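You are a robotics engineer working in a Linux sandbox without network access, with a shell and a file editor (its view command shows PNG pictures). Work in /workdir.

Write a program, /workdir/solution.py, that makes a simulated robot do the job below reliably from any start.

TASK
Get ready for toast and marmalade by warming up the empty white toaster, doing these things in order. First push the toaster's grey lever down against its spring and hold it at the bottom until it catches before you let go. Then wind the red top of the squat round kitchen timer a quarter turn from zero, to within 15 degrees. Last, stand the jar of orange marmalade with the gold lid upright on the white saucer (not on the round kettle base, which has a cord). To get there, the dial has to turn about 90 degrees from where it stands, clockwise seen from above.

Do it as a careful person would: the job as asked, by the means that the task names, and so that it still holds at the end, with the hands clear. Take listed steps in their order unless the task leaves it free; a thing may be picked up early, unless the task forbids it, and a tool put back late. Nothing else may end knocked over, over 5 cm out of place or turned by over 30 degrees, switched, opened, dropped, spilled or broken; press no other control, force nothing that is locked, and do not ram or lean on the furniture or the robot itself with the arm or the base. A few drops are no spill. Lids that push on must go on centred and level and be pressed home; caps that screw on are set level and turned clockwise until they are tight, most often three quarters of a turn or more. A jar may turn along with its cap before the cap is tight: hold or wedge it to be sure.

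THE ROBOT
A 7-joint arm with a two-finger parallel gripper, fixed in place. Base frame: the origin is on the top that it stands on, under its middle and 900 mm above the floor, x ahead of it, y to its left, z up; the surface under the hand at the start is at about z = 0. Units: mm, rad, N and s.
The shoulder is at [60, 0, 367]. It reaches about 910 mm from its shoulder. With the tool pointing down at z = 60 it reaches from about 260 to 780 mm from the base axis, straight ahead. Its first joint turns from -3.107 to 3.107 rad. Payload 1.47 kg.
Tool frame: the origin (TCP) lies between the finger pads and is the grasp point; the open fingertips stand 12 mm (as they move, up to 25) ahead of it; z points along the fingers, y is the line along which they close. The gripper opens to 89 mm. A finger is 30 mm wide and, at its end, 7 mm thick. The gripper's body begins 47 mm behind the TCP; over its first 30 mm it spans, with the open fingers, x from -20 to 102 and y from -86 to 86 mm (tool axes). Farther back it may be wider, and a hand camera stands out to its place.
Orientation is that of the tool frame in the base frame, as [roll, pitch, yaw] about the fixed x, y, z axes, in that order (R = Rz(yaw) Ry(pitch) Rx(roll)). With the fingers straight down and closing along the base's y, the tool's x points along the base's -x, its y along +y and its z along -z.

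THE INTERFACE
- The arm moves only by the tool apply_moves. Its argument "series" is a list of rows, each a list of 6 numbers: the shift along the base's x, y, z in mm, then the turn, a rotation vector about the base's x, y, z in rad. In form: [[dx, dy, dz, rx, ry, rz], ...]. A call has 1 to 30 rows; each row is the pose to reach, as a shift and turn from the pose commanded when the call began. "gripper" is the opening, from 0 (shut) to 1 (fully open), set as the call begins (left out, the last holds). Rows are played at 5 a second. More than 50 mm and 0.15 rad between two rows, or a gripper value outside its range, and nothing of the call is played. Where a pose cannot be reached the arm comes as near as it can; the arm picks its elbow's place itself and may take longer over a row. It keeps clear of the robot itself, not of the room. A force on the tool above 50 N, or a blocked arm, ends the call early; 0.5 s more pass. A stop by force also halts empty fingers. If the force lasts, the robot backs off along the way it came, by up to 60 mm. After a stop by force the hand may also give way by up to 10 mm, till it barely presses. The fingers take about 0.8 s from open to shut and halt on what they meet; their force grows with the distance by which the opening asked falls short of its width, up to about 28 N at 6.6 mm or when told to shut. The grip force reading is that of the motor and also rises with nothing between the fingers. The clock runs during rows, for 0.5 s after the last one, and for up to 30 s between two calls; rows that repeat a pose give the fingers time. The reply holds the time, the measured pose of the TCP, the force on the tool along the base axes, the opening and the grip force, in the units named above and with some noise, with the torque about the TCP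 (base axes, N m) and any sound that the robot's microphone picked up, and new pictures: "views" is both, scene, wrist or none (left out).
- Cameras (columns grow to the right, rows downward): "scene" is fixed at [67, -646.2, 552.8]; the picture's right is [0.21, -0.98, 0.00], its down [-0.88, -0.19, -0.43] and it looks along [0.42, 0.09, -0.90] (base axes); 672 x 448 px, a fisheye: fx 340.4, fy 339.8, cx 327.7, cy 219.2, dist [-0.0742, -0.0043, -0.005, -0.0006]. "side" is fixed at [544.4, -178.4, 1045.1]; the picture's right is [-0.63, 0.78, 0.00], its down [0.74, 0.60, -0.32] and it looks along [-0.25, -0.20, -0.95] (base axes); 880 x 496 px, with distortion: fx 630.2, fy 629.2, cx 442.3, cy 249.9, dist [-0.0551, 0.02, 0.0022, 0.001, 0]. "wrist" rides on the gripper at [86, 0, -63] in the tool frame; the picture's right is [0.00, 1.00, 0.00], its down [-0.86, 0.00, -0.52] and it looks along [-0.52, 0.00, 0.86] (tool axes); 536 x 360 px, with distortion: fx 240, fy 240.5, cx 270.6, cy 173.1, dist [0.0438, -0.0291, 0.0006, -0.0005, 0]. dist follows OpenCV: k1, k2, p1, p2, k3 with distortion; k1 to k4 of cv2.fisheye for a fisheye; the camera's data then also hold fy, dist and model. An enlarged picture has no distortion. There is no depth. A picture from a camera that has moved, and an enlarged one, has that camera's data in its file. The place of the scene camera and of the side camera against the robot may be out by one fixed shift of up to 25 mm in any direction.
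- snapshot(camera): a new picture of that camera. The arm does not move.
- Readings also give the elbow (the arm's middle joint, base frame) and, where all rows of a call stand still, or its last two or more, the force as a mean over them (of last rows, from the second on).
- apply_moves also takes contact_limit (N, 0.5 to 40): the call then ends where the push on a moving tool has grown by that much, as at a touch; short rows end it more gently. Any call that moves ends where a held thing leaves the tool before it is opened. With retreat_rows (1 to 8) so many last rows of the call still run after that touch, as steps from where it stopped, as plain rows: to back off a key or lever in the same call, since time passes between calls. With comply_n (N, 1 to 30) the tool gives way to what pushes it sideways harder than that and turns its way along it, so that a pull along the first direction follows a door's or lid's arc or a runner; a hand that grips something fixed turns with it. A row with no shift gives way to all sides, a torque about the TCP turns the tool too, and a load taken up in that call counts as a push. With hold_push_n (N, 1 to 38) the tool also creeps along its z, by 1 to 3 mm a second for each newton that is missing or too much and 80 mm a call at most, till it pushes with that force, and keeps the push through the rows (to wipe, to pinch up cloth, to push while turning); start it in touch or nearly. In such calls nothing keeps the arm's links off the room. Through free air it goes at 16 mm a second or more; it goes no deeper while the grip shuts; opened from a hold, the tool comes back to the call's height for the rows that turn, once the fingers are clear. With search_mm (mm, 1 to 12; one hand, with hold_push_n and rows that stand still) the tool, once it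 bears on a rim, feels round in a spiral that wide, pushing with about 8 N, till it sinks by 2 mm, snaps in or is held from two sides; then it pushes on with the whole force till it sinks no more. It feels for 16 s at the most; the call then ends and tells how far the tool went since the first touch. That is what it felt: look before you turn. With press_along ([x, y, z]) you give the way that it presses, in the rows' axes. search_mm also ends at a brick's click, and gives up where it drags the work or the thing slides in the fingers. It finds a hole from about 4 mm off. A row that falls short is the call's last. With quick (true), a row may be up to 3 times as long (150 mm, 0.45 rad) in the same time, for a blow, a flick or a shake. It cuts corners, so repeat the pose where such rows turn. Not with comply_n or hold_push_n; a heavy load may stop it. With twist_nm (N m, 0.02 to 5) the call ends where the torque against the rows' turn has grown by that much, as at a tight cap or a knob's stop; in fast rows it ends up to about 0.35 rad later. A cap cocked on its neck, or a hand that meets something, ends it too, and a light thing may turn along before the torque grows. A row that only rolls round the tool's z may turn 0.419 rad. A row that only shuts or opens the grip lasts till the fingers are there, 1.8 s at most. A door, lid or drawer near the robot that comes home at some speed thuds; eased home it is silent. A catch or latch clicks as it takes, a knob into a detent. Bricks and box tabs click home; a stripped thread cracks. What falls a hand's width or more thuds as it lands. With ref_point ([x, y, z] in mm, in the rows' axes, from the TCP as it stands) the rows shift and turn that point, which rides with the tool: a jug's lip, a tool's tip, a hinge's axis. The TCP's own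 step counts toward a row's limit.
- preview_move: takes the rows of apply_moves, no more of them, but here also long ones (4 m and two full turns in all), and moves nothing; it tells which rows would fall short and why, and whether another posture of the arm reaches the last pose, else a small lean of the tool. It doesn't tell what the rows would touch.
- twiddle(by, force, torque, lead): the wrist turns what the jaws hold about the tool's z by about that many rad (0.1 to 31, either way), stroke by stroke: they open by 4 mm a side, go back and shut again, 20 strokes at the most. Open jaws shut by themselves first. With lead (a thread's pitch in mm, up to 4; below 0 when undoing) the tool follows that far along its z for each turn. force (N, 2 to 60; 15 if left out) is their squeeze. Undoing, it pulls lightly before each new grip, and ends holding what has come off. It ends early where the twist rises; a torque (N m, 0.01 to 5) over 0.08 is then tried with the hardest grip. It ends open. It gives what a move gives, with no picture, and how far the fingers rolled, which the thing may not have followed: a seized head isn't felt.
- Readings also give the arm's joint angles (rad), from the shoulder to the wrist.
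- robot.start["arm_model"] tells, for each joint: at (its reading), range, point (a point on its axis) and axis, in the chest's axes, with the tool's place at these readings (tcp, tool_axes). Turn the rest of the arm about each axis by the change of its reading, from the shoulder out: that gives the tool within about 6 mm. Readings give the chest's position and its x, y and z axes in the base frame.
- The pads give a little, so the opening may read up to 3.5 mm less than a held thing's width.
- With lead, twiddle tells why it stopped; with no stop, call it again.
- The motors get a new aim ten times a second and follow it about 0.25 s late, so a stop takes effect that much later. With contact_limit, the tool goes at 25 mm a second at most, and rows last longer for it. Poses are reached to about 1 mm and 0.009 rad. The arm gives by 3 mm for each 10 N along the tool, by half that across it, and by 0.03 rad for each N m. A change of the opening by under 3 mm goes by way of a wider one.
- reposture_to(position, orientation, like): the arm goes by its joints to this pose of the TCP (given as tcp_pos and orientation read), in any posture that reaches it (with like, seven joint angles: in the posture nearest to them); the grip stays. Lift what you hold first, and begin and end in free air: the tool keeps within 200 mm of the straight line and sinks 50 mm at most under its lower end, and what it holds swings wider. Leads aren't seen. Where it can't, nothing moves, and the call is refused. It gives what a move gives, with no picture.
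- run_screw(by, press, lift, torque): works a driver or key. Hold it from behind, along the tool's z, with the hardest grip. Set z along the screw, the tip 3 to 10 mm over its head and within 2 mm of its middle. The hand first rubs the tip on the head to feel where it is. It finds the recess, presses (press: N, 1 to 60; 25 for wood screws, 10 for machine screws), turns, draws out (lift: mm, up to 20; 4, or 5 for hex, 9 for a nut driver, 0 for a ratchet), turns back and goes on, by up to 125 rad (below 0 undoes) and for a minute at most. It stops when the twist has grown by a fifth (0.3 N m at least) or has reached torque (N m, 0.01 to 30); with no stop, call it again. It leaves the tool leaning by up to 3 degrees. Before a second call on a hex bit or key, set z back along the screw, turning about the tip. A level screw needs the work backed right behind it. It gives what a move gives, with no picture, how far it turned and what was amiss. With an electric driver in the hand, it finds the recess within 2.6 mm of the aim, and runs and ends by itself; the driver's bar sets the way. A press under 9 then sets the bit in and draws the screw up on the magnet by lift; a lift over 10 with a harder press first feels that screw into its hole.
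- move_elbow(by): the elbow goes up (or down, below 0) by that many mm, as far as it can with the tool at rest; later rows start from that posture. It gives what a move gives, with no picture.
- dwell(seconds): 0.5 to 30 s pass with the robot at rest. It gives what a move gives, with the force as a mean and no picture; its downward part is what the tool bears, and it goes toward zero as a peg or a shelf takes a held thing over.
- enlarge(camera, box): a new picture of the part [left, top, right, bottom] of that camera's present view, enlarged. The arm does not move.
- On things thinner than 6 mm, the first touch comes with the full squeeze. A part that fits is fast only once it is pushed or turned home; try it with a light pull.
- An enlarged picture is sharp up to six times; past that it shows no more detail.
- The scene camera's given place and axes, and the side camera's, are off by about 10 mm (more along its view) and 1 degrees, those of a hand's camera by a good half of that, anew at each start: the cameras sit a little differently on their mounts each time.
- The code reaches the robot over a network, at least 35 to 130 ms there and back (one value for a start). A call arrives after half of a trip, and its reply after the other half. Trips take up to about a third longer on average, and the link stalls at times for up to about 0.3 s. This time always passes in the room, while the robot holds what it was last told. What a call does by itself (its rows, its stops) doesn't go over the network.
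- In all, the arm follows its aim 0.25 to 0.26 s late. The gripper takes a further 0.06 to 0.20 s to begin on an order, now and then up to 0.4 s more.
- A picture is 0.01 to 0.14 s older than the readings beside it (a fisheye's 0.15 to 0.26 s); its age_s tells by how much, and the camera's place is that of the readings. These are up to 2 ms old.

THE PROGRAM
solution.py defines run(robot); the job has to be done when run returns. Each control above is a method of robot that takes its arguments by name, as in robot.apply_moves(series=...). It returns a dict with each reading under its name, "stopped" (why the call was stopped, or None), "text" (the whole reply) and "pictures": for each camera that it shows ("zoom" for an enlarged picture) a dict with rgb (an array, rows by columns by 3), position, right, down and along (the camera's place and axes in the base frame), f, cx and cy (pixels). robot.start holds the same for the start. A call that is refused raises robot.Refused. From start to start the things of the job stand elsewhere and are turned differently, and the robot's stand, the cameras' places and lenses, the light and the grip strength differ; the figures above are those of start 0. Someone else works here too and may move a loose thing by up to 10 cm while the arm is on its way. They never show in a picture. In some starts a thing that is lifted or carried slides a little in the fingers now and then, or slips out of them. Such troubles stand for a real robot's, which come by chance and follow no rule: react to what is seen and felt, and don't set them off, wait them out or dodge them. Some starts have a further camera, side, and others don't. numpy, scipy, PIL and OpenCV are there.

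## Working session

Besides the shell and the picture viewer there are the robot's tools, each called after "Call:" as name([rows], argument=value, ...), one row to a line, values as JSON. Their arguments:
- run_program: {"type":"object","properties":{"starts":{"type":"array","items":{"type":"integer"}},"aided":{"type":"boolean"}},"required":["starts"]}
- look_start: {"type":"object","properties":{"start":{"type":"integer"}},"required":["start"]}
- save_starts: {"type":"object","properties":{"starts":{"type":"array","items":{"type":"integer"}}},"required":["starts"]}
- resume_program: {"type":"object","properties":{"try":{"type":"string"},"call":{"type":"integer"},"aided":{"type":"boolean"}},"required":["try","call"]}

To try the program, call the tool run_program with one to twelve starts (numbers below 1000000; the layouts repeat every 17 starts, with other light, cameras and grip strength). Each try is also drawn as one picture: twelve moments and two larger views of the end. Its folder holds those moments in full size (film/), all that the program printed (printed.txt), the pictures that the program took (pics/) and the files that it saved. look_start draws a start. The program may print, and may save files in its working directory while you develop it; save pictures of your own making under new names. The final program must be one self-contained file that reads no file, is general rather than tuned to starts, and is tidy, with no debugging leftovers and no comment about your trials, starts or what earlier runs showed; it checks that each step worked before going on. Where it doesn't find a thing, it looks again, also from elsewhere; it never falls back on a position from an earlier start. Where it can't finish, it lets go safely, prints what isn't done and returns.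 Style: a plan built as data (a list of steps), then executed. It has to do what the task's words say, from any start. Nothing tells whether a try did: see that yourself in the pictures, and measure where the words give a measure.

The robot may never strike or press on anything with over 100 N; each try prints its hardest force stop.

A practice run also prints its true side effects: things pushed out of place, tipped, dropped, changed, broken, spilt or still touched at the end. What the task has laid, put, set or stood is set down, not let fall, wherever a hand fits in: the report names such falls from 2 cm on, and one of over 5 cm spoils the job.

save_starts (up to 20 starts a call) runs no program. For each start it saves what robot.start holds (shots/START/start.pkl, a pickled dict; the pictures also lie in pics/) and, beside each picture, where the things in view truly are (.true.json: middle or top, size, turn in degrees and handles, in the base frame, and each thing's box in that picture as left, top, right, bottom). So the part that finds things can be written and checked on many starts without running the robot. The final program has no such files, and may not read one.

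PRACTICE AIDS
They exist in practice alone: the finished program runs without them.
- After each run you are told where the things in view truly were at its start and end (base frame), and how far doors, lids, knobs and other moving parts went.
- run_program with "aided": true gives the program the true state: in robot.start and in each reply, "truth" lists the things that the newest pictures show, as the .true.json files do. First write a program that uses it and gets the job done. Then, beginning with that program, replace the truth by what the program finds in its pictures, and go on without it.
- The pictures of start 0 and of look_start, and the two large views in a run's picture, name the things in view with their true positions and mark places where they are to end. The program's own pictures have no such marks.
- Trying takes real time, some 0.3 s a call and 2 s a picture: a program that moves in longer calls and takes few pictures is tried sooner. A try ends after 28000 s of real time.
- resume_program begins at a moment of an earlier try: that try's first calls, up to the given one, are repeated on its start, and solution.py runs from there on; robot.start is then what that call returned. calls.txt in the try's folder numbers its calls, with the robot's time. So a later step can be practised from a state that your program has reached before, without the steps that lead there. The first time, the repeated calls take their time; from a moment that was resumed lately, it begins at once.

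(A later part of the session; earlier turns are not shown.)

View /workdir/dev/m.png

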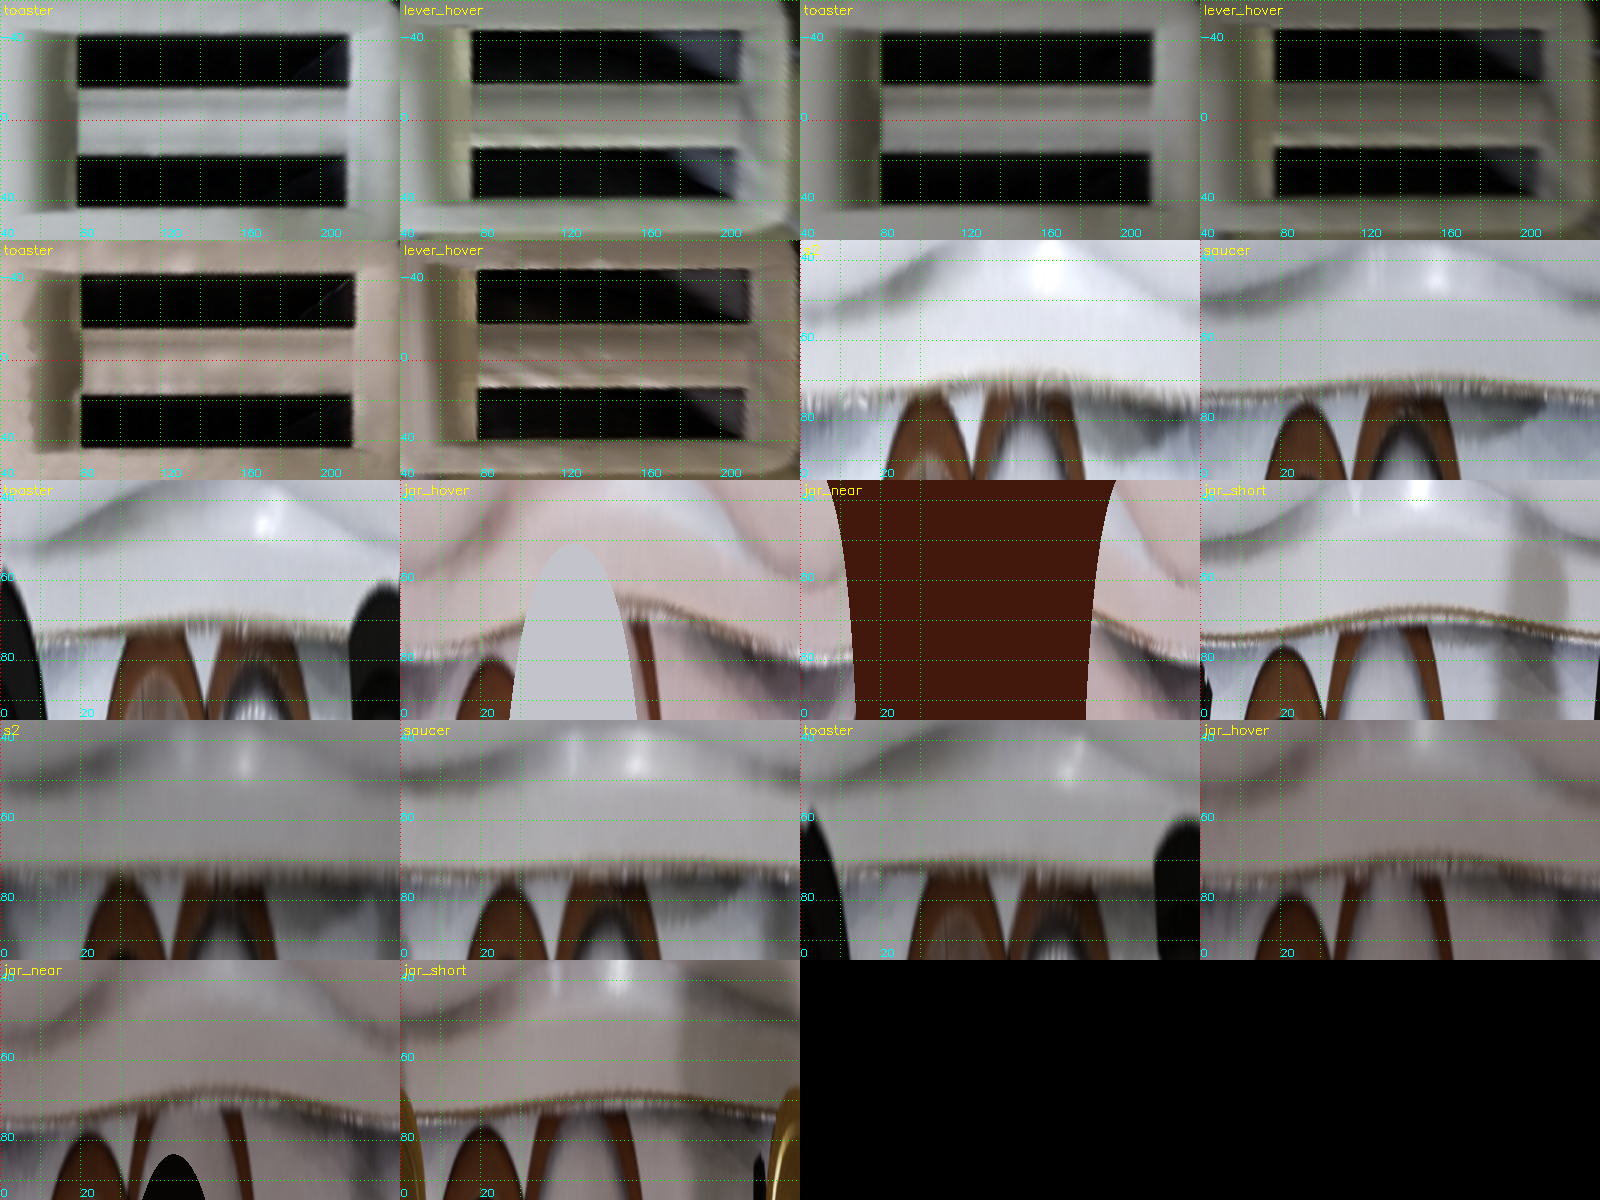

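```bash
cd /workdir; ls; ls dev runs; cat dev/p1_vision.py
```

```text
dev
pics
runs
shots
solution.py
start0
dev:
explore1.py
explore2.py
explore3.py
geo.py
lib1.py
m.png
m1.png
m2.png
m3.png
m4.png
m5.png
mont.py
mounts.py
p1_vision.py
summ.py
t1.py
t2.py
t3.py
t4.py
t5.py

runs:
002_start5
003_start0
004_start0
005_start1
005_start10
005_start3
005_start5
005_start6
005_start8
"""Warm up the toaster, wind the kitchen timer a quarter turn, stand the marmalade on the saucer.

The toaster pops up by itself and the timer runs down, so everything is found and
measured first; the three actions then follow each other with short looks between.
Lengths are in mm and angles in degrees unless a name says otherwise.
"""
from collections import namedtuple
from itertools import combinations

import cv2
import numpy as np
from scipy.optimize import least_squares
from scipy.spatial import Delaunay
from scipy.spatial.transform import Rotation

UP = np.array([0.0, 0.0, 1.0])

# The things' shapes. An outline is a list of (height, radius) rings.
DIAL_OUTLINE = [(45.0, 31.0), (50.0, 31.0), (54.0, 31.0), (58.0, 27.5), (62.0, 22.0)]
LID_OUTLINE = [(93.0, 30.5), (99.0, 30.5), (105.0, 30.5), (107.0, 29.0)]
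CAP_OUTLINE = [(182.0, 33.5), (195.0, 33.5), (206.0, 32.0)]
Cylinder = namedtuple("Cylinder", "radius height")
BULK = {
    "timer": Cylinder(31.0, 62.0),
    "jar": Cylinder(36.0, 107.0),
    "saucer": Cylinder(75.0, 20.0),
    "kettle base": Cylinder(91.5, 23.0),
    "bottle": Cylinder(45.0, 210.0),
    "toaster": Cylinder(78.0, 190.0),
}
SAUCER_WELL_Z = 5.0
SLOT_Z, SLOT_LENGTH, SLOT_WIDTH, SLOT_SPACING = 180.0, 133.0, 26.0, 58.0
LEVER_AHEAD, FACE_AHEAD = 142.0, 128.0      # from the middle of the bread slots
LEVER_TOP, LEVER_TRAVEL = 148.0, 58.0
INDEX_HEIGHTS = np.arange(27.0, 33.1, 1.0)  # the red mark on the timer's body
SCALE_HEIGHTS = np.arange(36.0, 44.6, 0.5)  # the printed band on its dial


class Trouble(Exception):
    """A try at a step went wrong; the message says how."""


def direction(angle):
    """The level unit vector at that azimuth (or one for each of many)."""
    a = np.radians(angle)
    return np.stack([np.cos(a), np.sin(a), np.zeros_like(a)], axis=-1)


def azimuth(vector):
    return float(np.degrees(np.arctan2(vector[1], vector[0])))


def wrap(angle):
    return (angle + 180.0) % 360.0 - 180.0


def at_height(point, z):
    return np.array([point[0], point[1], z], dtype=float)


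def apart(a, b):
    """Distance seen from above."""
    return float(np.hypot(a[0] - b[0], a[1] - b[1]))


# ---------------------------------------------------------------- cameras

class View:
    """A picture with its camera; a mount correction (shift, turn in rad) may be put on it."""

    def __init__(self, picture, mount=np.zeros(6)):
        self.rgb = np.ascontiguousarray(picture["rgb"], dtype=np.uint8)
        self.f = float(picture["f"])
        self.matrix = np.array([[self.f, 0, picture["cx"]],
                                [0, picture.get("fy", self.f), picture["cy"]], [0, 0, 1.0]])
        self.dist = np.array(picture.get("dist", np.zeros(5)), dtype=float)
        self.fisheye = picture.get("model") == "fisheye"
        self.given_origin = np.array(picture["position"], dtype=float)
        axes = np.column_stack([picture["right"], picture["down"], picture["along"]])
        self.given_axes = Rotation.from_matrix(axes).as_matrix()
        self.remount(mount)

    def remount(self, mount):
        self.origin = self.given_origin + self.given_axes @ mount[:3]
        self.axes = self.given_axes @ Rotation.from_rotvec(mount[3:]).as_matrix()

    def own_rays(self, pixels):
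        """Unit rays in the camera's own axes."""
        undistort = cv2.fisheye.undistortPoints if self.fisheye else cv2.undistortPoints
        flat = undistort(np.array(pixels, dtype=float).reshape(-1, 1, 2), self.matrix, self.dist)
        rays = np.column_stack([flat.reshape(-1, 2), np.ones(len(flat))])
        return rays / np.linalg.norm(rays, axis=1, keepdims=True)

    def rays(self, pixels):
        return self.own_rays(pixels) @ self.axes.T

    def project(self, points):
        """Pixels of points, and which of them fall in the picture."""
        local = (np.asarray(points, dtype=float) - self.origin) @ self.axes
        depth = np.maximum(local[..., 2], 1e-3)
        x, y = local[..., 0] / depth, local[..., 1] / depth
        r2 = x * x + y * y
        k = self.dist
        if self.fisheye:
            r = np.sqrt(r2) + 1e-9
            t2 = np.arctan(r) ** 2
            gain = np.arctan(r) / r * (1 + t2 * (k[0] + t2 * (k[1] + t2 * (k[2] + t2 * k[3]))))
            x, y, valid = x * gain, y * gain, r2 < 9
        else:
            valid = r2 < 2.2
            r2 = np.minimum(r2, 2.2)
            gain = 1 + r2 * (k[0] + r2 * (k[1] + r2 * k[4]))
            x, y = (x * gain + 2 * k[2] * x * y + k[3] * (r2 + 2 * x * x),
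                    y * gain + 2 * k[3] * x * y + k[2] * (r2 + 2 * y * y))
        pixels = np.stack([x, y], axis=-1) * np.diag(self.matrix)[:2] + self.matrix[:2, 2]
        size = np.array(self.rgb.shape[1::-1])
        return pixels, valid & np.all((pixels >= 1) & (pixels <= size - 2), axis=-1)

    def sample(self, points):
        """Colours at a rows-by-columns array of points, and which of them are in the picture."""
        pixels, inside = self.project(points)
        pixels = np.where(inside[..., None], pixels, 0).astype(np.float32)
        colours = cv2.remap(self.rgb, pixels[..., 0], pixels[..., 1], cv2.INTER_LINEAR)
        return colours.astype(np.float32), inside

    def plan(self, centre, half, z, step):
        """The level plane at height z seen from above: its points, colours and visibility."""
        ticks = np.arange(-half, half + step / 2, step)
        x, y = np.meshgrid(centre[0] + ticks, centre[1] + ticks)
        points = np.stack([x, y, np.full_like(x, z)], axis=-1)
        return (points, *self.sample(points))


def calibrate_mount(views):
    """How the hand's camera really sits: the correction that makes rays to matched spots meet."""
    sift = cv2.SIFT_create(contrastThreshold=0.015)
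    spots = []
    for view in views:
        keys, codes = sift.detectAndCompute(cv2.cvtColor(view.rgb, cv2.COLOR_RGB2GRAY), None)
        spots.append((view.own_rays([k.pt for k in keys]), codes) if len(keys) > 2 else None)
    pairs = []
    for i, j in combinations(range(len(views)), 2):
        if spots[i] and spots[j] and np.linalg.norm(views[i].given_origin - views[j].given_origin) > 40:
            for best, second in cv2.BFMatcher().knnMatch(spots[i][1], spots[j][1], k=2):
                if best.distance < 0.75 * second.distance:
                    pairs.append((i, j, spots[i][0][best.queryIdx], spots[j][0][best.trainIdx]))
    if len(pairs) < 40:
        raise Trouble("the hand's pictures have too little in common to calibrate its camera")
    first, second, first_rays, second_rays = map(np.array, zip(*pairs))
    given_axes = np.array([view.given_axes for view in views])
    given_origins = np.array([view.given_origin for view in views])

    def misses(mount):
        """By how many pixels each pair of rays misses, and how far off they pass each other."""
        axes = given_axes @ Rotation.from_rotvec(mount[3:]).as_matrix()
        origins = given_origins + given_axes @ mount[:3]
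        a = np.einsum("nij,nj->ni", axes[first], first_rays)
        b = np.einsum("nij,nj->ni", axes[second], second_rays)
        base = origins[second] - origins[first]
        across_a, across_b, normal = np.cross(base, a), np.cross(base, b), np.cross(a, b)
        miss = views[0].f * np.sum(across_a * b, 1) / np.sqrt(np.sum(across_a ** 2 + across_b ** 2, 1))
        ranges = np.minimum(np.sum(across_a * normal, 1), np.sum(across_b * normal, 1))
        return miss, ranges / (np.sum(normal ** 2, 1) + 1e-12)

    mount, spread = np.zeros(6), np.array([6.0, 6.0, 6.0, 0.01, 0.01, 0.01])
    for gate, scale in ((20.0, 3.0), (4.0, 1.0), (2.0, 0.5)):
        miss, ranges = misses(mount)
        use = (np.abs(miss) < gate) & (ranges > 140) & (ranges < 3000)
        mount = least_squares(lambda m: np.append(misses(m)[0][use], 0.3 * m / spread), mount,
                              loss="cauchy", f_scale=scale, x_scale=spread).x
    return mount


# ---------------------------------------------------------------- finding things

def balanced(rgb):
    """The colour channels, scaled so that the counter and the like come out white."""
    rgb = cv2.GaussianBlur(rgb, (0, 0), 0.7).astype(np.float32)
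    some = rgb[::4, ::4].reshape(-1, 3)
    pale = some[(some.min(1) > 0.62 * some.max(1)) & (some.max(1) < 250)]
    if len(pale) < 200:
        pale = some
    white = np.median(pale[pale.sum(1) >= np.median(pale.sum(1))], axis=0)
    return np.moveaxis(rgb / np.maximum(white, 1.0), -1, 0)


def is_red(r, g, b):
    return (r > 1.6 * g) & (r > 0.16) & (g - b < 0.13 * (r - b))


def is_gold(r, g, b):
    return (b < 0.58 * g) & (r > 0.16) & (g - b > 0.5 * (r - b)) & (r > 0.98 * g)


def is_blue(r, g, b):
    return (b > 1.9 * r) & (b > 1.35 * g) & (b > 0.2)


COLOURED = {"timer": (is_red, DIAL_OUTLINE), "jar": (is_gold, LID_OUTLINE), "bottle": (is_blue, CAP_OUTLINE)}


def patch_edges(view, colour):
    """The edge pixels of each patch of that colour, less those on the picture's border."""
    mask = colour(*balanced(view.rgb)).astype(np.uint8)
    mask = cv2.morphologyEx(mask, cv2.MORPH_CLOSE, np.ones((3, 3), np.uint8))
    mask = cv2.morphologyEx(mask, cv2.MORPH_OPEN, np.ones((3, 3), np.uint8))
    size = np.array(mask.shape[::-1])
    for contour in cv2.findContours(mask, cv2.RETR_EXTERNAL, cv2.CHAIN_APPROX_NONE)[0]:
        edge = contour[:, 0, :].astype(float)
        edge = edge[np.all((edge > 1) & (edge < size - 2), axis=1)]
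        if len(edge) >= 30 and cv2.contourArea(contour) > 100:
            yield edge[::len(edge) // 120 + 1], cv2.contourArea(contour)


def fit_outline(view, edge, outline, guess, free_height=False):
    """The foot of the upright round thing with that outline, and the share of its girth that fits."""
    rays = view.rays(edge)
    rays[:, 2] = np.minimum(rays[:, 2], -0.05)
    heights, radii = np.array(outline).T

    def spokes(foot):
        reach = (heights[:, None] + (foot[2] if free_height else guess[2]) - view.origin[2]) / rays[:, 2]
        offsets = view.origin[:2] + reach[..., None] * rays[:, :2] - foot[:2]
        gaps = (np.linalg.norm(offsets, axis=-1) - radii[:, None]) * view.f / np.abs(reach)
        return gaps.min(axis=0), offsets[len(heights) // 2]

    foot = np.array(guess[:3 if free_height else 2], dtype=float)
    girth = view.f * radii.max() / np.linalg.norm(at_height(guess, guess[2] + heights[0]) - view.origin)
    for scale in (0.15 * girth, 1.0):
        foot = least_squares(lambda p: spokes(p)[0], foot, loss="cauchy", f_scale=scale, max_nfev=25).x
    gaps, offsets = spokes(foot)
    good = offsets[np.abs(gaps) < 1.5 + 0.03 * girth]
    sectors = np.unique(np.floor(np.degrees(np.arctan2(good[:, 1], good[:, 0])) / 15))
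    return (foot if free_height else at_height(foot, guess[2])), len(sectors) / 24


def find_coloured(view, name, z=0.0):
    """Where things with the top of the timer, the jar or the bottle stand, if they stand at height z."""
    colour, outline = COLOURED[name]
    height, radius = outline[len(outline) // 2]
    found = []
    for edge, area in patch_edges(view, colour):
        ray = view.rays([(edge.min(axis=0) + edge.max(axis=0)) / 2])[0]
        reach = (z + height - view.origin[2]) / min(ray[2], -1e-3)
        if ray[2] > -0.3 or not 0 < reach < 1600:
            continue
        if not 0.3 < area / (np.pi * (view.f * radius / reach) ** 2) < 3.5:
            continue
        foot, share = fit_outline(view, edge, outline, at_height(view.origin + reach * ray, z))
        if share >= 0.55:
            found.append(foot)
    return found


def find_held_jar(view, guess):
    """The foot of the jar that is near the guess, at whatever height it hangs; None if not seen."""
    edges = sorted(patch_edges(view, is_gold), key=lambda patch: -patch[1])
    for edge, _ in edges[:2]:
        foot, share = fit_outline(view, edge, LID_OUTLINE, guess, free_height=True)
        if share >= 0.4 and np.linalg.norm(foot - guess) < 45:
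            return foot
    return None


def ring_scores(grey, inside, radii):
    """For each radius (in cells), how well the edges round each cell follow a circle: 0 to 1."""
    grey = cv2.GaussianBlur(np.log(grey + 10), (0, 0), 0.8)
    slope = cv2.Sobel(grey, cv2.CV_32F, 1, 0) + 1j * cv2.Sobel(grey, cv2.CV_32F, 0, 1)
    field = slope ** 2 / (np.abs(slope) ** 2 + 0.15 ** 2)
    field *= cv2.erode(inside.astype(np.uint8), np.ones((7, 7), np.uint8))
    for radius in radii:
        ticks = np.arange(-int(radius) - 3, int(radius) + 4)
        spoke = ticks[None, :] + 1j * ticks[:, None]
        weight = np.exp(-0.5 * ((np.abs(spoke) - radius) / 0.8) ** 2)
        kernel = weight / weight.sum() * np.exp(2j * np.angle(spoke))
        yield sum(cv2.filter2D(part(field).astype(np.float32), -1, part(kernel).astype(np.float32),
                               borderType=cv2.BORDER_CONSTANT) for part in (np.real, np.imag))


def fit_saucer_rim(view, guess, reach=7.0):
    """The saucer's middle from where its white glaze ends, and the share of the rim that fits."""
    radius, z = BULK["saucer"]
    spokes = direction(np.arange(0.0, 360.0, 3.0))
    middle, share = np.array(guess[:2], dtype=float), 0.0
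    for half in (reach, 3.5):
        steps = np.arange(radius - 2 - half, radius - 2 + half, 0.5)
        colours, inside = view.sample(at_height(middle, z) + steps[None, :, None] * spokes[:, None, :])
        blue = cv2.GaussianBlur(colours[..., 2], (5, 1), 1.0)
        fall = (blue[:, :-2] - blue[:, 2:]) / (blue[:, :-2] + 30)
        use = inside.all(axis=1) & (fall.max(axis=1) > 0.02) & (blue[:, 0] > 0.55 * np.percentile(blue[:, 0], 85))
        if use.sum() < 15:
            return at_height(middle, 0.0), 0.0
        first = np.argmax(fall > 0.6 * fall.max(axis=1, keepdims=True), axis=1)
        rim = (middle + steps[first + 1, None] * spokes[:, :2])[use]
        fit = least_squares(lambda p: np.append(np.linalg.norm(rim - p[:2], axis=1) - p[2], 2 * (p[2] - radius + 3)),
                            [*middle, radius - 3], loss="cauchy", f_scale=1.0, max_nfev=25)
        middle, share = fit.x[:2], np.sum(np.abs(fit.fun[:-1]) < 1.5) / len(spokes)
    return at_height(middle, 0.0), share


def find_discs(view, centre, half):
    """The pale round things that lie flat in that square, told apart by their size."""
    step = 2.5
    points, colours, inside = view.plan(centre, half, 21.0, step)
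    grey = colours.mean(axis=-1)
    found = {"saucer": [], "kettle base": []}
    if not inside.any():
        return found
    small, large = ring_scores(grey, inside, [(BULK[name].radius - 1) / step for name in found])
    pale = cv2.blur(((grey > 0.5 * np.percentile(grey[inside], 80)) & inside).astype(np.float32), (41, 41)) > 0.5
    near_large = cv2.dilate(large, np.ones((9, 9), np.uint8))
    for name, score, likely in (("saucer", small, (small > 0.3) & (near_large < 0.6 * small)),
                                ("kettle base", large, large > 0.42)):
        peaks = likely & pale & (score >= cv2.dilate(score, np.ones((21, 21), np.uint8)))
        for point in points[peaks][np.argsort(-score[peaks])][:2]:
            middle, share = fit_saucer_rim(view, point) if name == "saucer" else (at_height(point, 0.0), 1.0)
            if share >= 0.4:
                found[name].append(middle)
    return found


def find_toasters(view, centre, half):
    """Pairs of dark bread slots in that square, as (x, y, azimuth from the lever's end to the far end)."""
    step = 1.5
    points, colours, inside = view.plan(centre, half, SLOT_Z, step)
    grey = np.where(inside, colours.mean(axis=-1), 0).astype(np.uint8)
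    around = cv2.morphologyEx(grey, cv2.MORPH_CLOSE, np.ones((31, 31), np.uint8))
    dark = ((grey < 0.5 * around) & (around > 40) & inside).astype(np.uint8)
    dark = cv2.morphologyEx(dark, cv2.MORPH_OPEN, np.ones((5, 5), np.uint8))
    count, labels, stats, _ = cv2.connectedComponentsWithStats(dark)
    slots = []
    for label in range(1, count):
        if 0.6 < stats[label, cv2.CC_STAT_AREA] * step ** 2 / (SLOT_LENGTH * SLOT_WIDTH) < 1.5:
            cells = points[labels == label][:, :2]
            spread, axes = np.linalg.eigh(np.cov(cells.T))
            width, length = np.sqrt(12 * spread)
            if abs(length - SLOT_LENGTH) < 16 and abs(width - SLOT_WIDTH) < 8:
                slots.append((cells.mean(axis=0), axes[:, 1]))
    found = []
    for (a, along_a), (b, along_b) in combinations(slots, 2):
        middle = (a + b) / 2
        along = along_a + along_b * np.sign(along_a @ along_b)
        along *= np.sign(along @ middle) / np.linalg.norm(along)
        if abs(along_a @ along_b) > 0.99 and abs(apart(a, b) - SLOT_SPACING) < 7 and abs((a - b) @ along) < 10:
            found.append(np.array([*middle, azimuth(along)]))
    return found


def slit_showing(view, toaster, low, high):
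    """How much of the lever's dark slit shows between those heights: 0 to 1."""
    face = at_height(toaster, 0.0) - FACE_AHEAD * direction(toaster[2])
    heights, sideways = np.arange(low, high, 1.0), np.arange(-12.0, 12.1, 0.5)
    colours, inside = view.sample(face + heights[:, None, None] * UP
                                  + sideways[None, :, None] * direction(toaster[2] + 90))
    grey = colours.mean(axis=-1)
    beside = np.minimum(grey[:, :8].max(axis=1), grey[:, -8:].max(axis=1))
    return float(np.mean(inside.all(axis=1) & (grey[:, 8:-8].min(axis=1) < 0.5 * beside)))


def unroll_timer(view, timer):
    """The timer's side, a column for each degree of azimuth: the ink on its scale,
    how squarely each column is seen, and the azimuth of the index mark (None if it doesn't show)."""
    angles = np.arange(360.0)
    heights = np.concatenate([INDEX_HEIGHTS, SCALE_HEIGHTS])
    ring = timer + BULK["timer"].radius * direction(angles)
    colours, inside = view.sample(ring[None, :, :] + heights[:, None, None] * UP)
    facing = np.clip(1 - np.abs(wrap(angles - azimuth(view.origin - timer))) / 58, 0, 1) * inside.all(axis=0)
    body, band = colours[:len(INDEX_HEIGHTS)], colours[len(INDEX_HEIGHTS):, :, 0]
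    paper = cv2.morphologyEx(np.tile(band, 3), cv2.MORPH_CLOSE, np.ones((1, 21), np.uint8))[:, 360:720]
    ink = 1 - band / np.maximum(paper, 1.0)
    redness = np.median((body[..., 0] - body[..., 1]) / (body[..., 0] + body[..., 1] + 10), axis=0)
    redness = (redness - (np.roll(redness, 7) + np.roll(redness, -7)) / 2) * (facing > 0.1)
    index = None
    if redness.max() > 0.1:
        near = np.argmax(redness) + np.arange(-3, 4)
        index = float(np.average(near, weights=np.maximum(redness[near % 360], 0)))
    return ink, facing, index


def scale_turn(reference, ink, facing):
    """How far clockwise the scale lies from the reference, and how well the two then agree."""
    seen = facing > 0.15
    shown = cv2.GaussianBlur(ink, (0, 0), 1.2)[:, seen].ravel()
    reference = cv2.GaussianBlur(np.tile(reference, 3), (0, 0), 1.2)[:, 360:720]
    return np.array([np.corrcoef(np.roll(reference, -turn, axis=1)[:, seen].ravel(), shown)[0, 1]
                     for turn in range(360)])
```

```bash
cd /workdir; cat dev/lib1.py; cat dev/explore3.py; cat dev/t3.py; cat dev/mont.py
```

```text
import numpy as np, pickle
from scipy.spatial.transform import Rotation as Rot
SH=np.array([60.,0,367]); UP=np.array([0,0,1.])
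CAM=np.array([86,0,-63.]); AL=np.array([-.517,0,.856])
def dirn(a): return np.array([np.cos(np.radians(a)),np.sin(np.radians(a)),0])
def azim(p): return np.degrees(np.arctan2(p[1]-SH[1],p[0]-SH[0]))
def frame(heading,tilt=0,az=None):
    az=heading if az is None else az
    return Rot.from_rotvec(np.cross(dirn(az),UP)*np.radians(tilt)).as_matrix()@np.c_[dirn(heading),dirn(heading-90),-UP]
class A:
    def __init__(s,r): s.r=r; s.last=r.start
    @property
    def p(s): return np.array(s.last['tcp_pos'])
    @property
    def R(s): return Rot.from_euler('xyz',s.last['orientation']).as_matrix()
    def show(s,tag):
        o=s.last; extra={k:v for k,v in o.items() if k not in('text','pictures','truth','time_s','tcp_pos','orientation','wrist_force','moment','width','grip_force','joint angles','elbow','chest position','chest axes','stopped')}
        print(tag,'t',o['time_s'],o['tcp_pos'],'F',o['wrist_force'],'M',o['moment'],'w',o['width'],o['grip_force'],'q',o['joint angles'],o['stopped'] or '',extra or '')
    def go(s,p,R=None,step=40,hold=1,tag='go',**k):
        R=s.R if R is None else R
        d=np.array(p)-s.p; w=Rot.from_matrix(R@s.R.T).as_rotvec()
        n=min(int(max(np.linalg.norm(d)/step,np.linalg.norm(w)/0.13))+1,30-hold)
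        rows=[list(np.r_[d,w]*(i+1)/n) for i in range(n)]
        s.last=s.r.apply_moves(series=rows+rows[-1:]*hold,**k); s.show(tag)
    def jump(s,p,heading,tilt=0,az=None):
        R=frame(heading,tilt,az); ra=azim(p)
        like=[np.radians(ra),0,0,2,0,1.2-np.radians(tilt),np.radians((ra-heading+180)%360-180)]
        s.last=s.r.reposture_to(position=list(map(float,p)),orientation=list(Rot.from_matrix(R).as_euler('xyz')),like=like); s.show('jump')
    def grip(s,g,n=1,**k):
        s.last=s.r.apply_moves(series=[[0]*6]*n,gripper=g,**k); s.show('grip')
    def dwell(s,t): s.last=s.r.dwell(seconds=t); s.show('dwell')
    def snap(s,names=()):
        o=s.r.snapshot(camera='wrist')
        for t in o.get('truth',[]):
            if t['name'] in names: print('   ',{k:v for k,v in t.items() if k in('name','centre','now','yaw','tilt')})
        return o
    def zoom(s,box): return s.r.enlarge(camera='wrist',box=box)
    def view(s,target,dist,heading,tilt=0,az=None):
        R=frame(heading,tilt,az); s.jump(np.array(target)-R@(CAM+AL*dist),heading,tilt,az)
import json
def run(robot):
    a=A(robot)
    T={t['name']:t for t in robot.start['truth']}
    log=[]
    def show(tag):
        o=a.last
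        print(tag,o['time_s'],o['tcp_pos'],o.get('mean force',o['wrist_force']),o['width'],np.round(o['joint angles'],1).tolist(),(o['stopped'] or '')[:60],o.get('heard',''))
    a.show=show
    def snap(tag,box=None):
        o=robot.snapshot(camera='wrist') if box is None else robot.enlarge(camera='wrist',box=box)
        for t in o.get('truth',[]):
            old=T.get(t['name'])
            if old and t['name'] in('kitchen timer','saucer','toaster','drink bottle') and np.linalg.norm(np.array(old['centre'])-t['centre'])>5: print('  MOVED',tag,old['centre'],t['centre'],t['name'],old.get('yaw'),t.get('yaw'))
            T[t['name']]=t
        log.append(dict(tag=tag,pic=list(o['pictures'].values())[0],truth=dict(T),tcp=a.p,R=a.R,width=a.last['width']))
    def jarinfo(tag):
        snap(tag); t=T['orange marmalade jar']; print('   jar',tag,t['centre'],t['tilt'],'rel',np.round(np.array(t['centre'])-a.p),'lid',T.get('lid',{}).get('centre'))
    def cam(az,r,z,dh,tilt):
        R=frame(az+dh,tilt); a.jump(np.r_[SH[:2],z]+dirn(az)*r-R@CAM,az+dh,tilt)
    pos=lambda n:np.array(T[n]['centre'])
    az0=azim((pos('dial')+pos('orange marmalade jar'))/2)
    cam(az0,500,500,0,31); snap('s1')
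    cam(az0+20,520,480,20,45); snap('s2')
    cam(az0-8,450,420,70,10); snap('s3')
    s=pos('saucer'); a.view(s,360,azim(s),55); snap('saucer')
    h=np.array(T['toaster lever']['handles'][0]); u=dirn(15)
    c=h+u*110; a.view(np.r_[c[:2],170],300,azim(c),65); snap('toaster')
    d=pos('dial')
    a.jump([d[0],d[1],260],azim(d)+135)
    for dh in(135,45,-45,-135):
        d=pos('dial'); a.jump([d[0],d[1],170],azim(d)+dh); snap('timer'); snap('band',[205,90,335,200])
    a.go(a.p+UP*110,gripper=0)
    R=frame(-75,40,15)
    off=R@np.array([0,0,24.5])+7*(-np.cos(np.radians(40))*u-np.sin(np.radians(40))*UP)
    tip=h-4.5*u-off
    a.jump(tip+UP*100-u*40,-75,40,15); snap('lever_hover')
    a.go(tip+UP*8,R); snap('lever_near')
    a.go(tip-UP*66,R,step=5,contact_limit=14,tag='press'); a.dwell(.6)
    a.go(a.p+UP*15,R,hold=0)
    a.go(tip+UP*90-u*50,R); snap('lever_after'); print('   lever',T['toaster lever']['now'])
    a.grip(1,1)
    d=pos('dial'); j=pos('orange marmalade jar'); ra=azim(d)
    hd=ra+46
    if np.linalg.norm((j-d)[:2])<170:
        hd=np.degrees(np.arctan2(*(d-j)[1::-1]))+46; hd=ra+np.clip((hd-ra+180)%360-180,-70,165)
    a.jump([d[0],d[1],190],hd); snap('timer_hover'); d=pos('dial')
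    a.go([d[0],d[1],84],frame(hd)); snap('timer_near'); d=pos('dial')
    a.go([d[0],d[1],60],frame(hd),step=6,hold=0,contact_limit=6)
    a.grip(0,1); y0=T['kitchen timer']['yaw'] if 'kitchen timer' in T else 0
    a.go(a.p-UP*4,frame(hd),hold=2,tag='push')
    rows=[[0,0,0,0,0,-np.radians(92)*k/8] for k in range(1,9)]
    a.last=robot.apply_moves(series=rows+rows[-1:]*2); a.show('turn'); snap('timer_turned')
    a.grip(1,1); a.go([d[0],d[1],170],frame(hd-92)); snap('timer_after'); snap('band_after',[205,90,335,200])
    print('   dial',T['dial']['now'],y0,T['kitchen timer']['yaw'],T['dial']['centre'],d)
    a.go(a.p+UP*50)
    j=pos('orange marmalade jar'); aj=azim(j); R=frame(aj,50); g=np.r_[j[:2],83]
    a.jump(g-R[:,2]*100+UP*50,aj,50); jarinfo('jar_hover'); j=pos('orange marmalade jar'); g=np.r_[j[:2],83]
    a.go(g-R[:,2]*70,R); jarinfo('jar_near'); j=pos('orange marmalade jar'); g=np.r_[j[:2],83]
    a.go(g,R); a.grip(0,1); jarinfo('jar_held')
    s=pos('saucer'); d=pos('dial')
    w=(s-j)[:2]; t=np.clip((d-j)[:2]@w/(w@w),0,1); lift=75 if np.linalg.norm(j[:2]+t*w-d[:2])<85 else 12
    a.go(g+UP*lift,R,hold=2); jarinfo('jar_lifted')
    R=frame(azim(s),50); e=np.r_[s[:2],83+lift]
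    a.go(e-np.r_[w/np.linalg.norm(w),0]*125,R,step=30,hold=2); jarinfo('jar_short')
    if a.last['width']>50:
        s=pos('saucer'); e=np.r_[s[:2],83+33]
        a.go(np.r_[a.p[:2],83+33],R,hold=0)
        a.go(e,R,step=30,hold=2); jarinfo('jar_over')
        a.go(e-UP*40,R,step=4,contact_limit=3,hold=0); jarinfo('jar_down')
    a.grip(1,1)
    a.go(a.p-R[:,2]*90+UP*20,R); jarinfo('jar_done')
    pickle.dump(log,open('log.pkl','wb'))
import pickle,glob,time,sys
from p1_vision import *
np.set_printoptions(precision=1,suppress=True,linewidth=200)
for f in sorted(glob.glob('../runs/005_*/log.pkl')):
    L=pickle.load(open(f,'rb')); print(f)
    pre=[l for l in L if l['tag'] in('s1','s2','s3','saucer','toaster','timer','lever_hover')]
    t=time.process_time(); m=calibrate_mount([View(l['pic']) for l in pre]); dt=time.process_time()-t
    m3=calibrate_mount([View(l['pic']) for l in pre[:3]]);m9=calibrate_mount([View(l['pic']) for l in pre[:9]])
    fm=lambda m:np.r_[m[:3],np.degrees(m[3:])*10]
    print(' mount',fm(m),fm(m3),fm(m9),round(dt,1))
    pickle.dump(m,open(f[:-7]+'mount.pkl','wb'))
    out={}
    for l in L:
        v=View(l['pic'],m); T=l['truth']; tag=l['tag']
        def rep(name,c,true):
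            for x in c:
                e=x[:2]-true[:2]
                out.setdefault(name,[]).append(f"{tag}:{e[0]:.1f},{e[1]:.1f}"+(f",{x[2]-true[2]:.1f}" if name in('toaster','held') else '') if np.hypot(*e)<30 else f"{tag}:FALSE{np.round(x[:2])}")
        if tag in('jar_held','jar_lifted','jar_short','jar_over','jar_down'):
            true=np.array(T['lid']['centre'])-[0,0,100]; x=find_held_jar(v,l['tcp']-[0,0,83]); rep('held',[] if x is None else [x],true)
        else:
            rep('timer',find_coloured(v,'timer'),np.array(T['dial']['centre']))
            rep('jar',find_coloured(v,'jar'),np.array(T.get('lid',T['orange marmalade jar'])['centre']))
        if 'band' in tag: continue
        d=find_discs(v,[500,-450],480); rep('saucer',d['saucer'],np.array(T['saucer']['centre']))
        if tag[0]=='s':
            rep('kettle',d['kettle base'],np.array(L[-1]['truth']['kettle base']['centre']))
            rep('bottle',find_coloured(v,'bottle'),np.array(L[-1]['truth'].get('drink bottle cap',{'centre':[0,0]})['centre']))
        h=np.array(T['toaster lever']['handles'][0]); rep('toaster',[np.r_[x[:2]-LEVER_AHEAD*direction(x[2])[:2],x[2]] for x in find_toasters(v,[550,-450],480)],np.r_[h[:2],15])
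    if len(sys.argv)>1 and f.split('/')[2].split('start')[1] not in sys.argv[1:]: continue
    for k,v in out.items(): print('  ',k,' '.join(v))
import sys, cv2, numpy as np
def mont(files,cols,out,scale=1.0,labels=None):
    ims=[cv2.imread(f) if isinstance(f,str) else f for f in files]
    ims=[cv2.resize(i,None,fx=scale,fy=scale,interpolation=cv2.INTER_AREA if scale<1 else cv2.INTER_CUBIC) for i in ims]
    h=max(i.shape[0] for i in ims); w=max(i.shape[1] for i in ims)
    rows=(len(ims)+cols-1)//cols
    M=np.zeros((rows*h,cols*w,3),np.uint8)
    for k,i in enumerate(ims):
        r,c=divmod(k,cols); M[r*h:r*h+i.shape[0],c*w:c*w+i.shape[1]]=i
        l=labels[k] if labels else (files[k][-30:] if isinstance(files[k],str) else str(k))
        cv2.putText(M,l,(c*w+3,r*h+14),0,0.45,(0,255,255),1)
    cv2.imwrite(out,M)
if __name__=='__main__':
    mont(sys.argv[4:],int(sys.argv[2]),sys.argv[1],float(sys.argv[3]))
```

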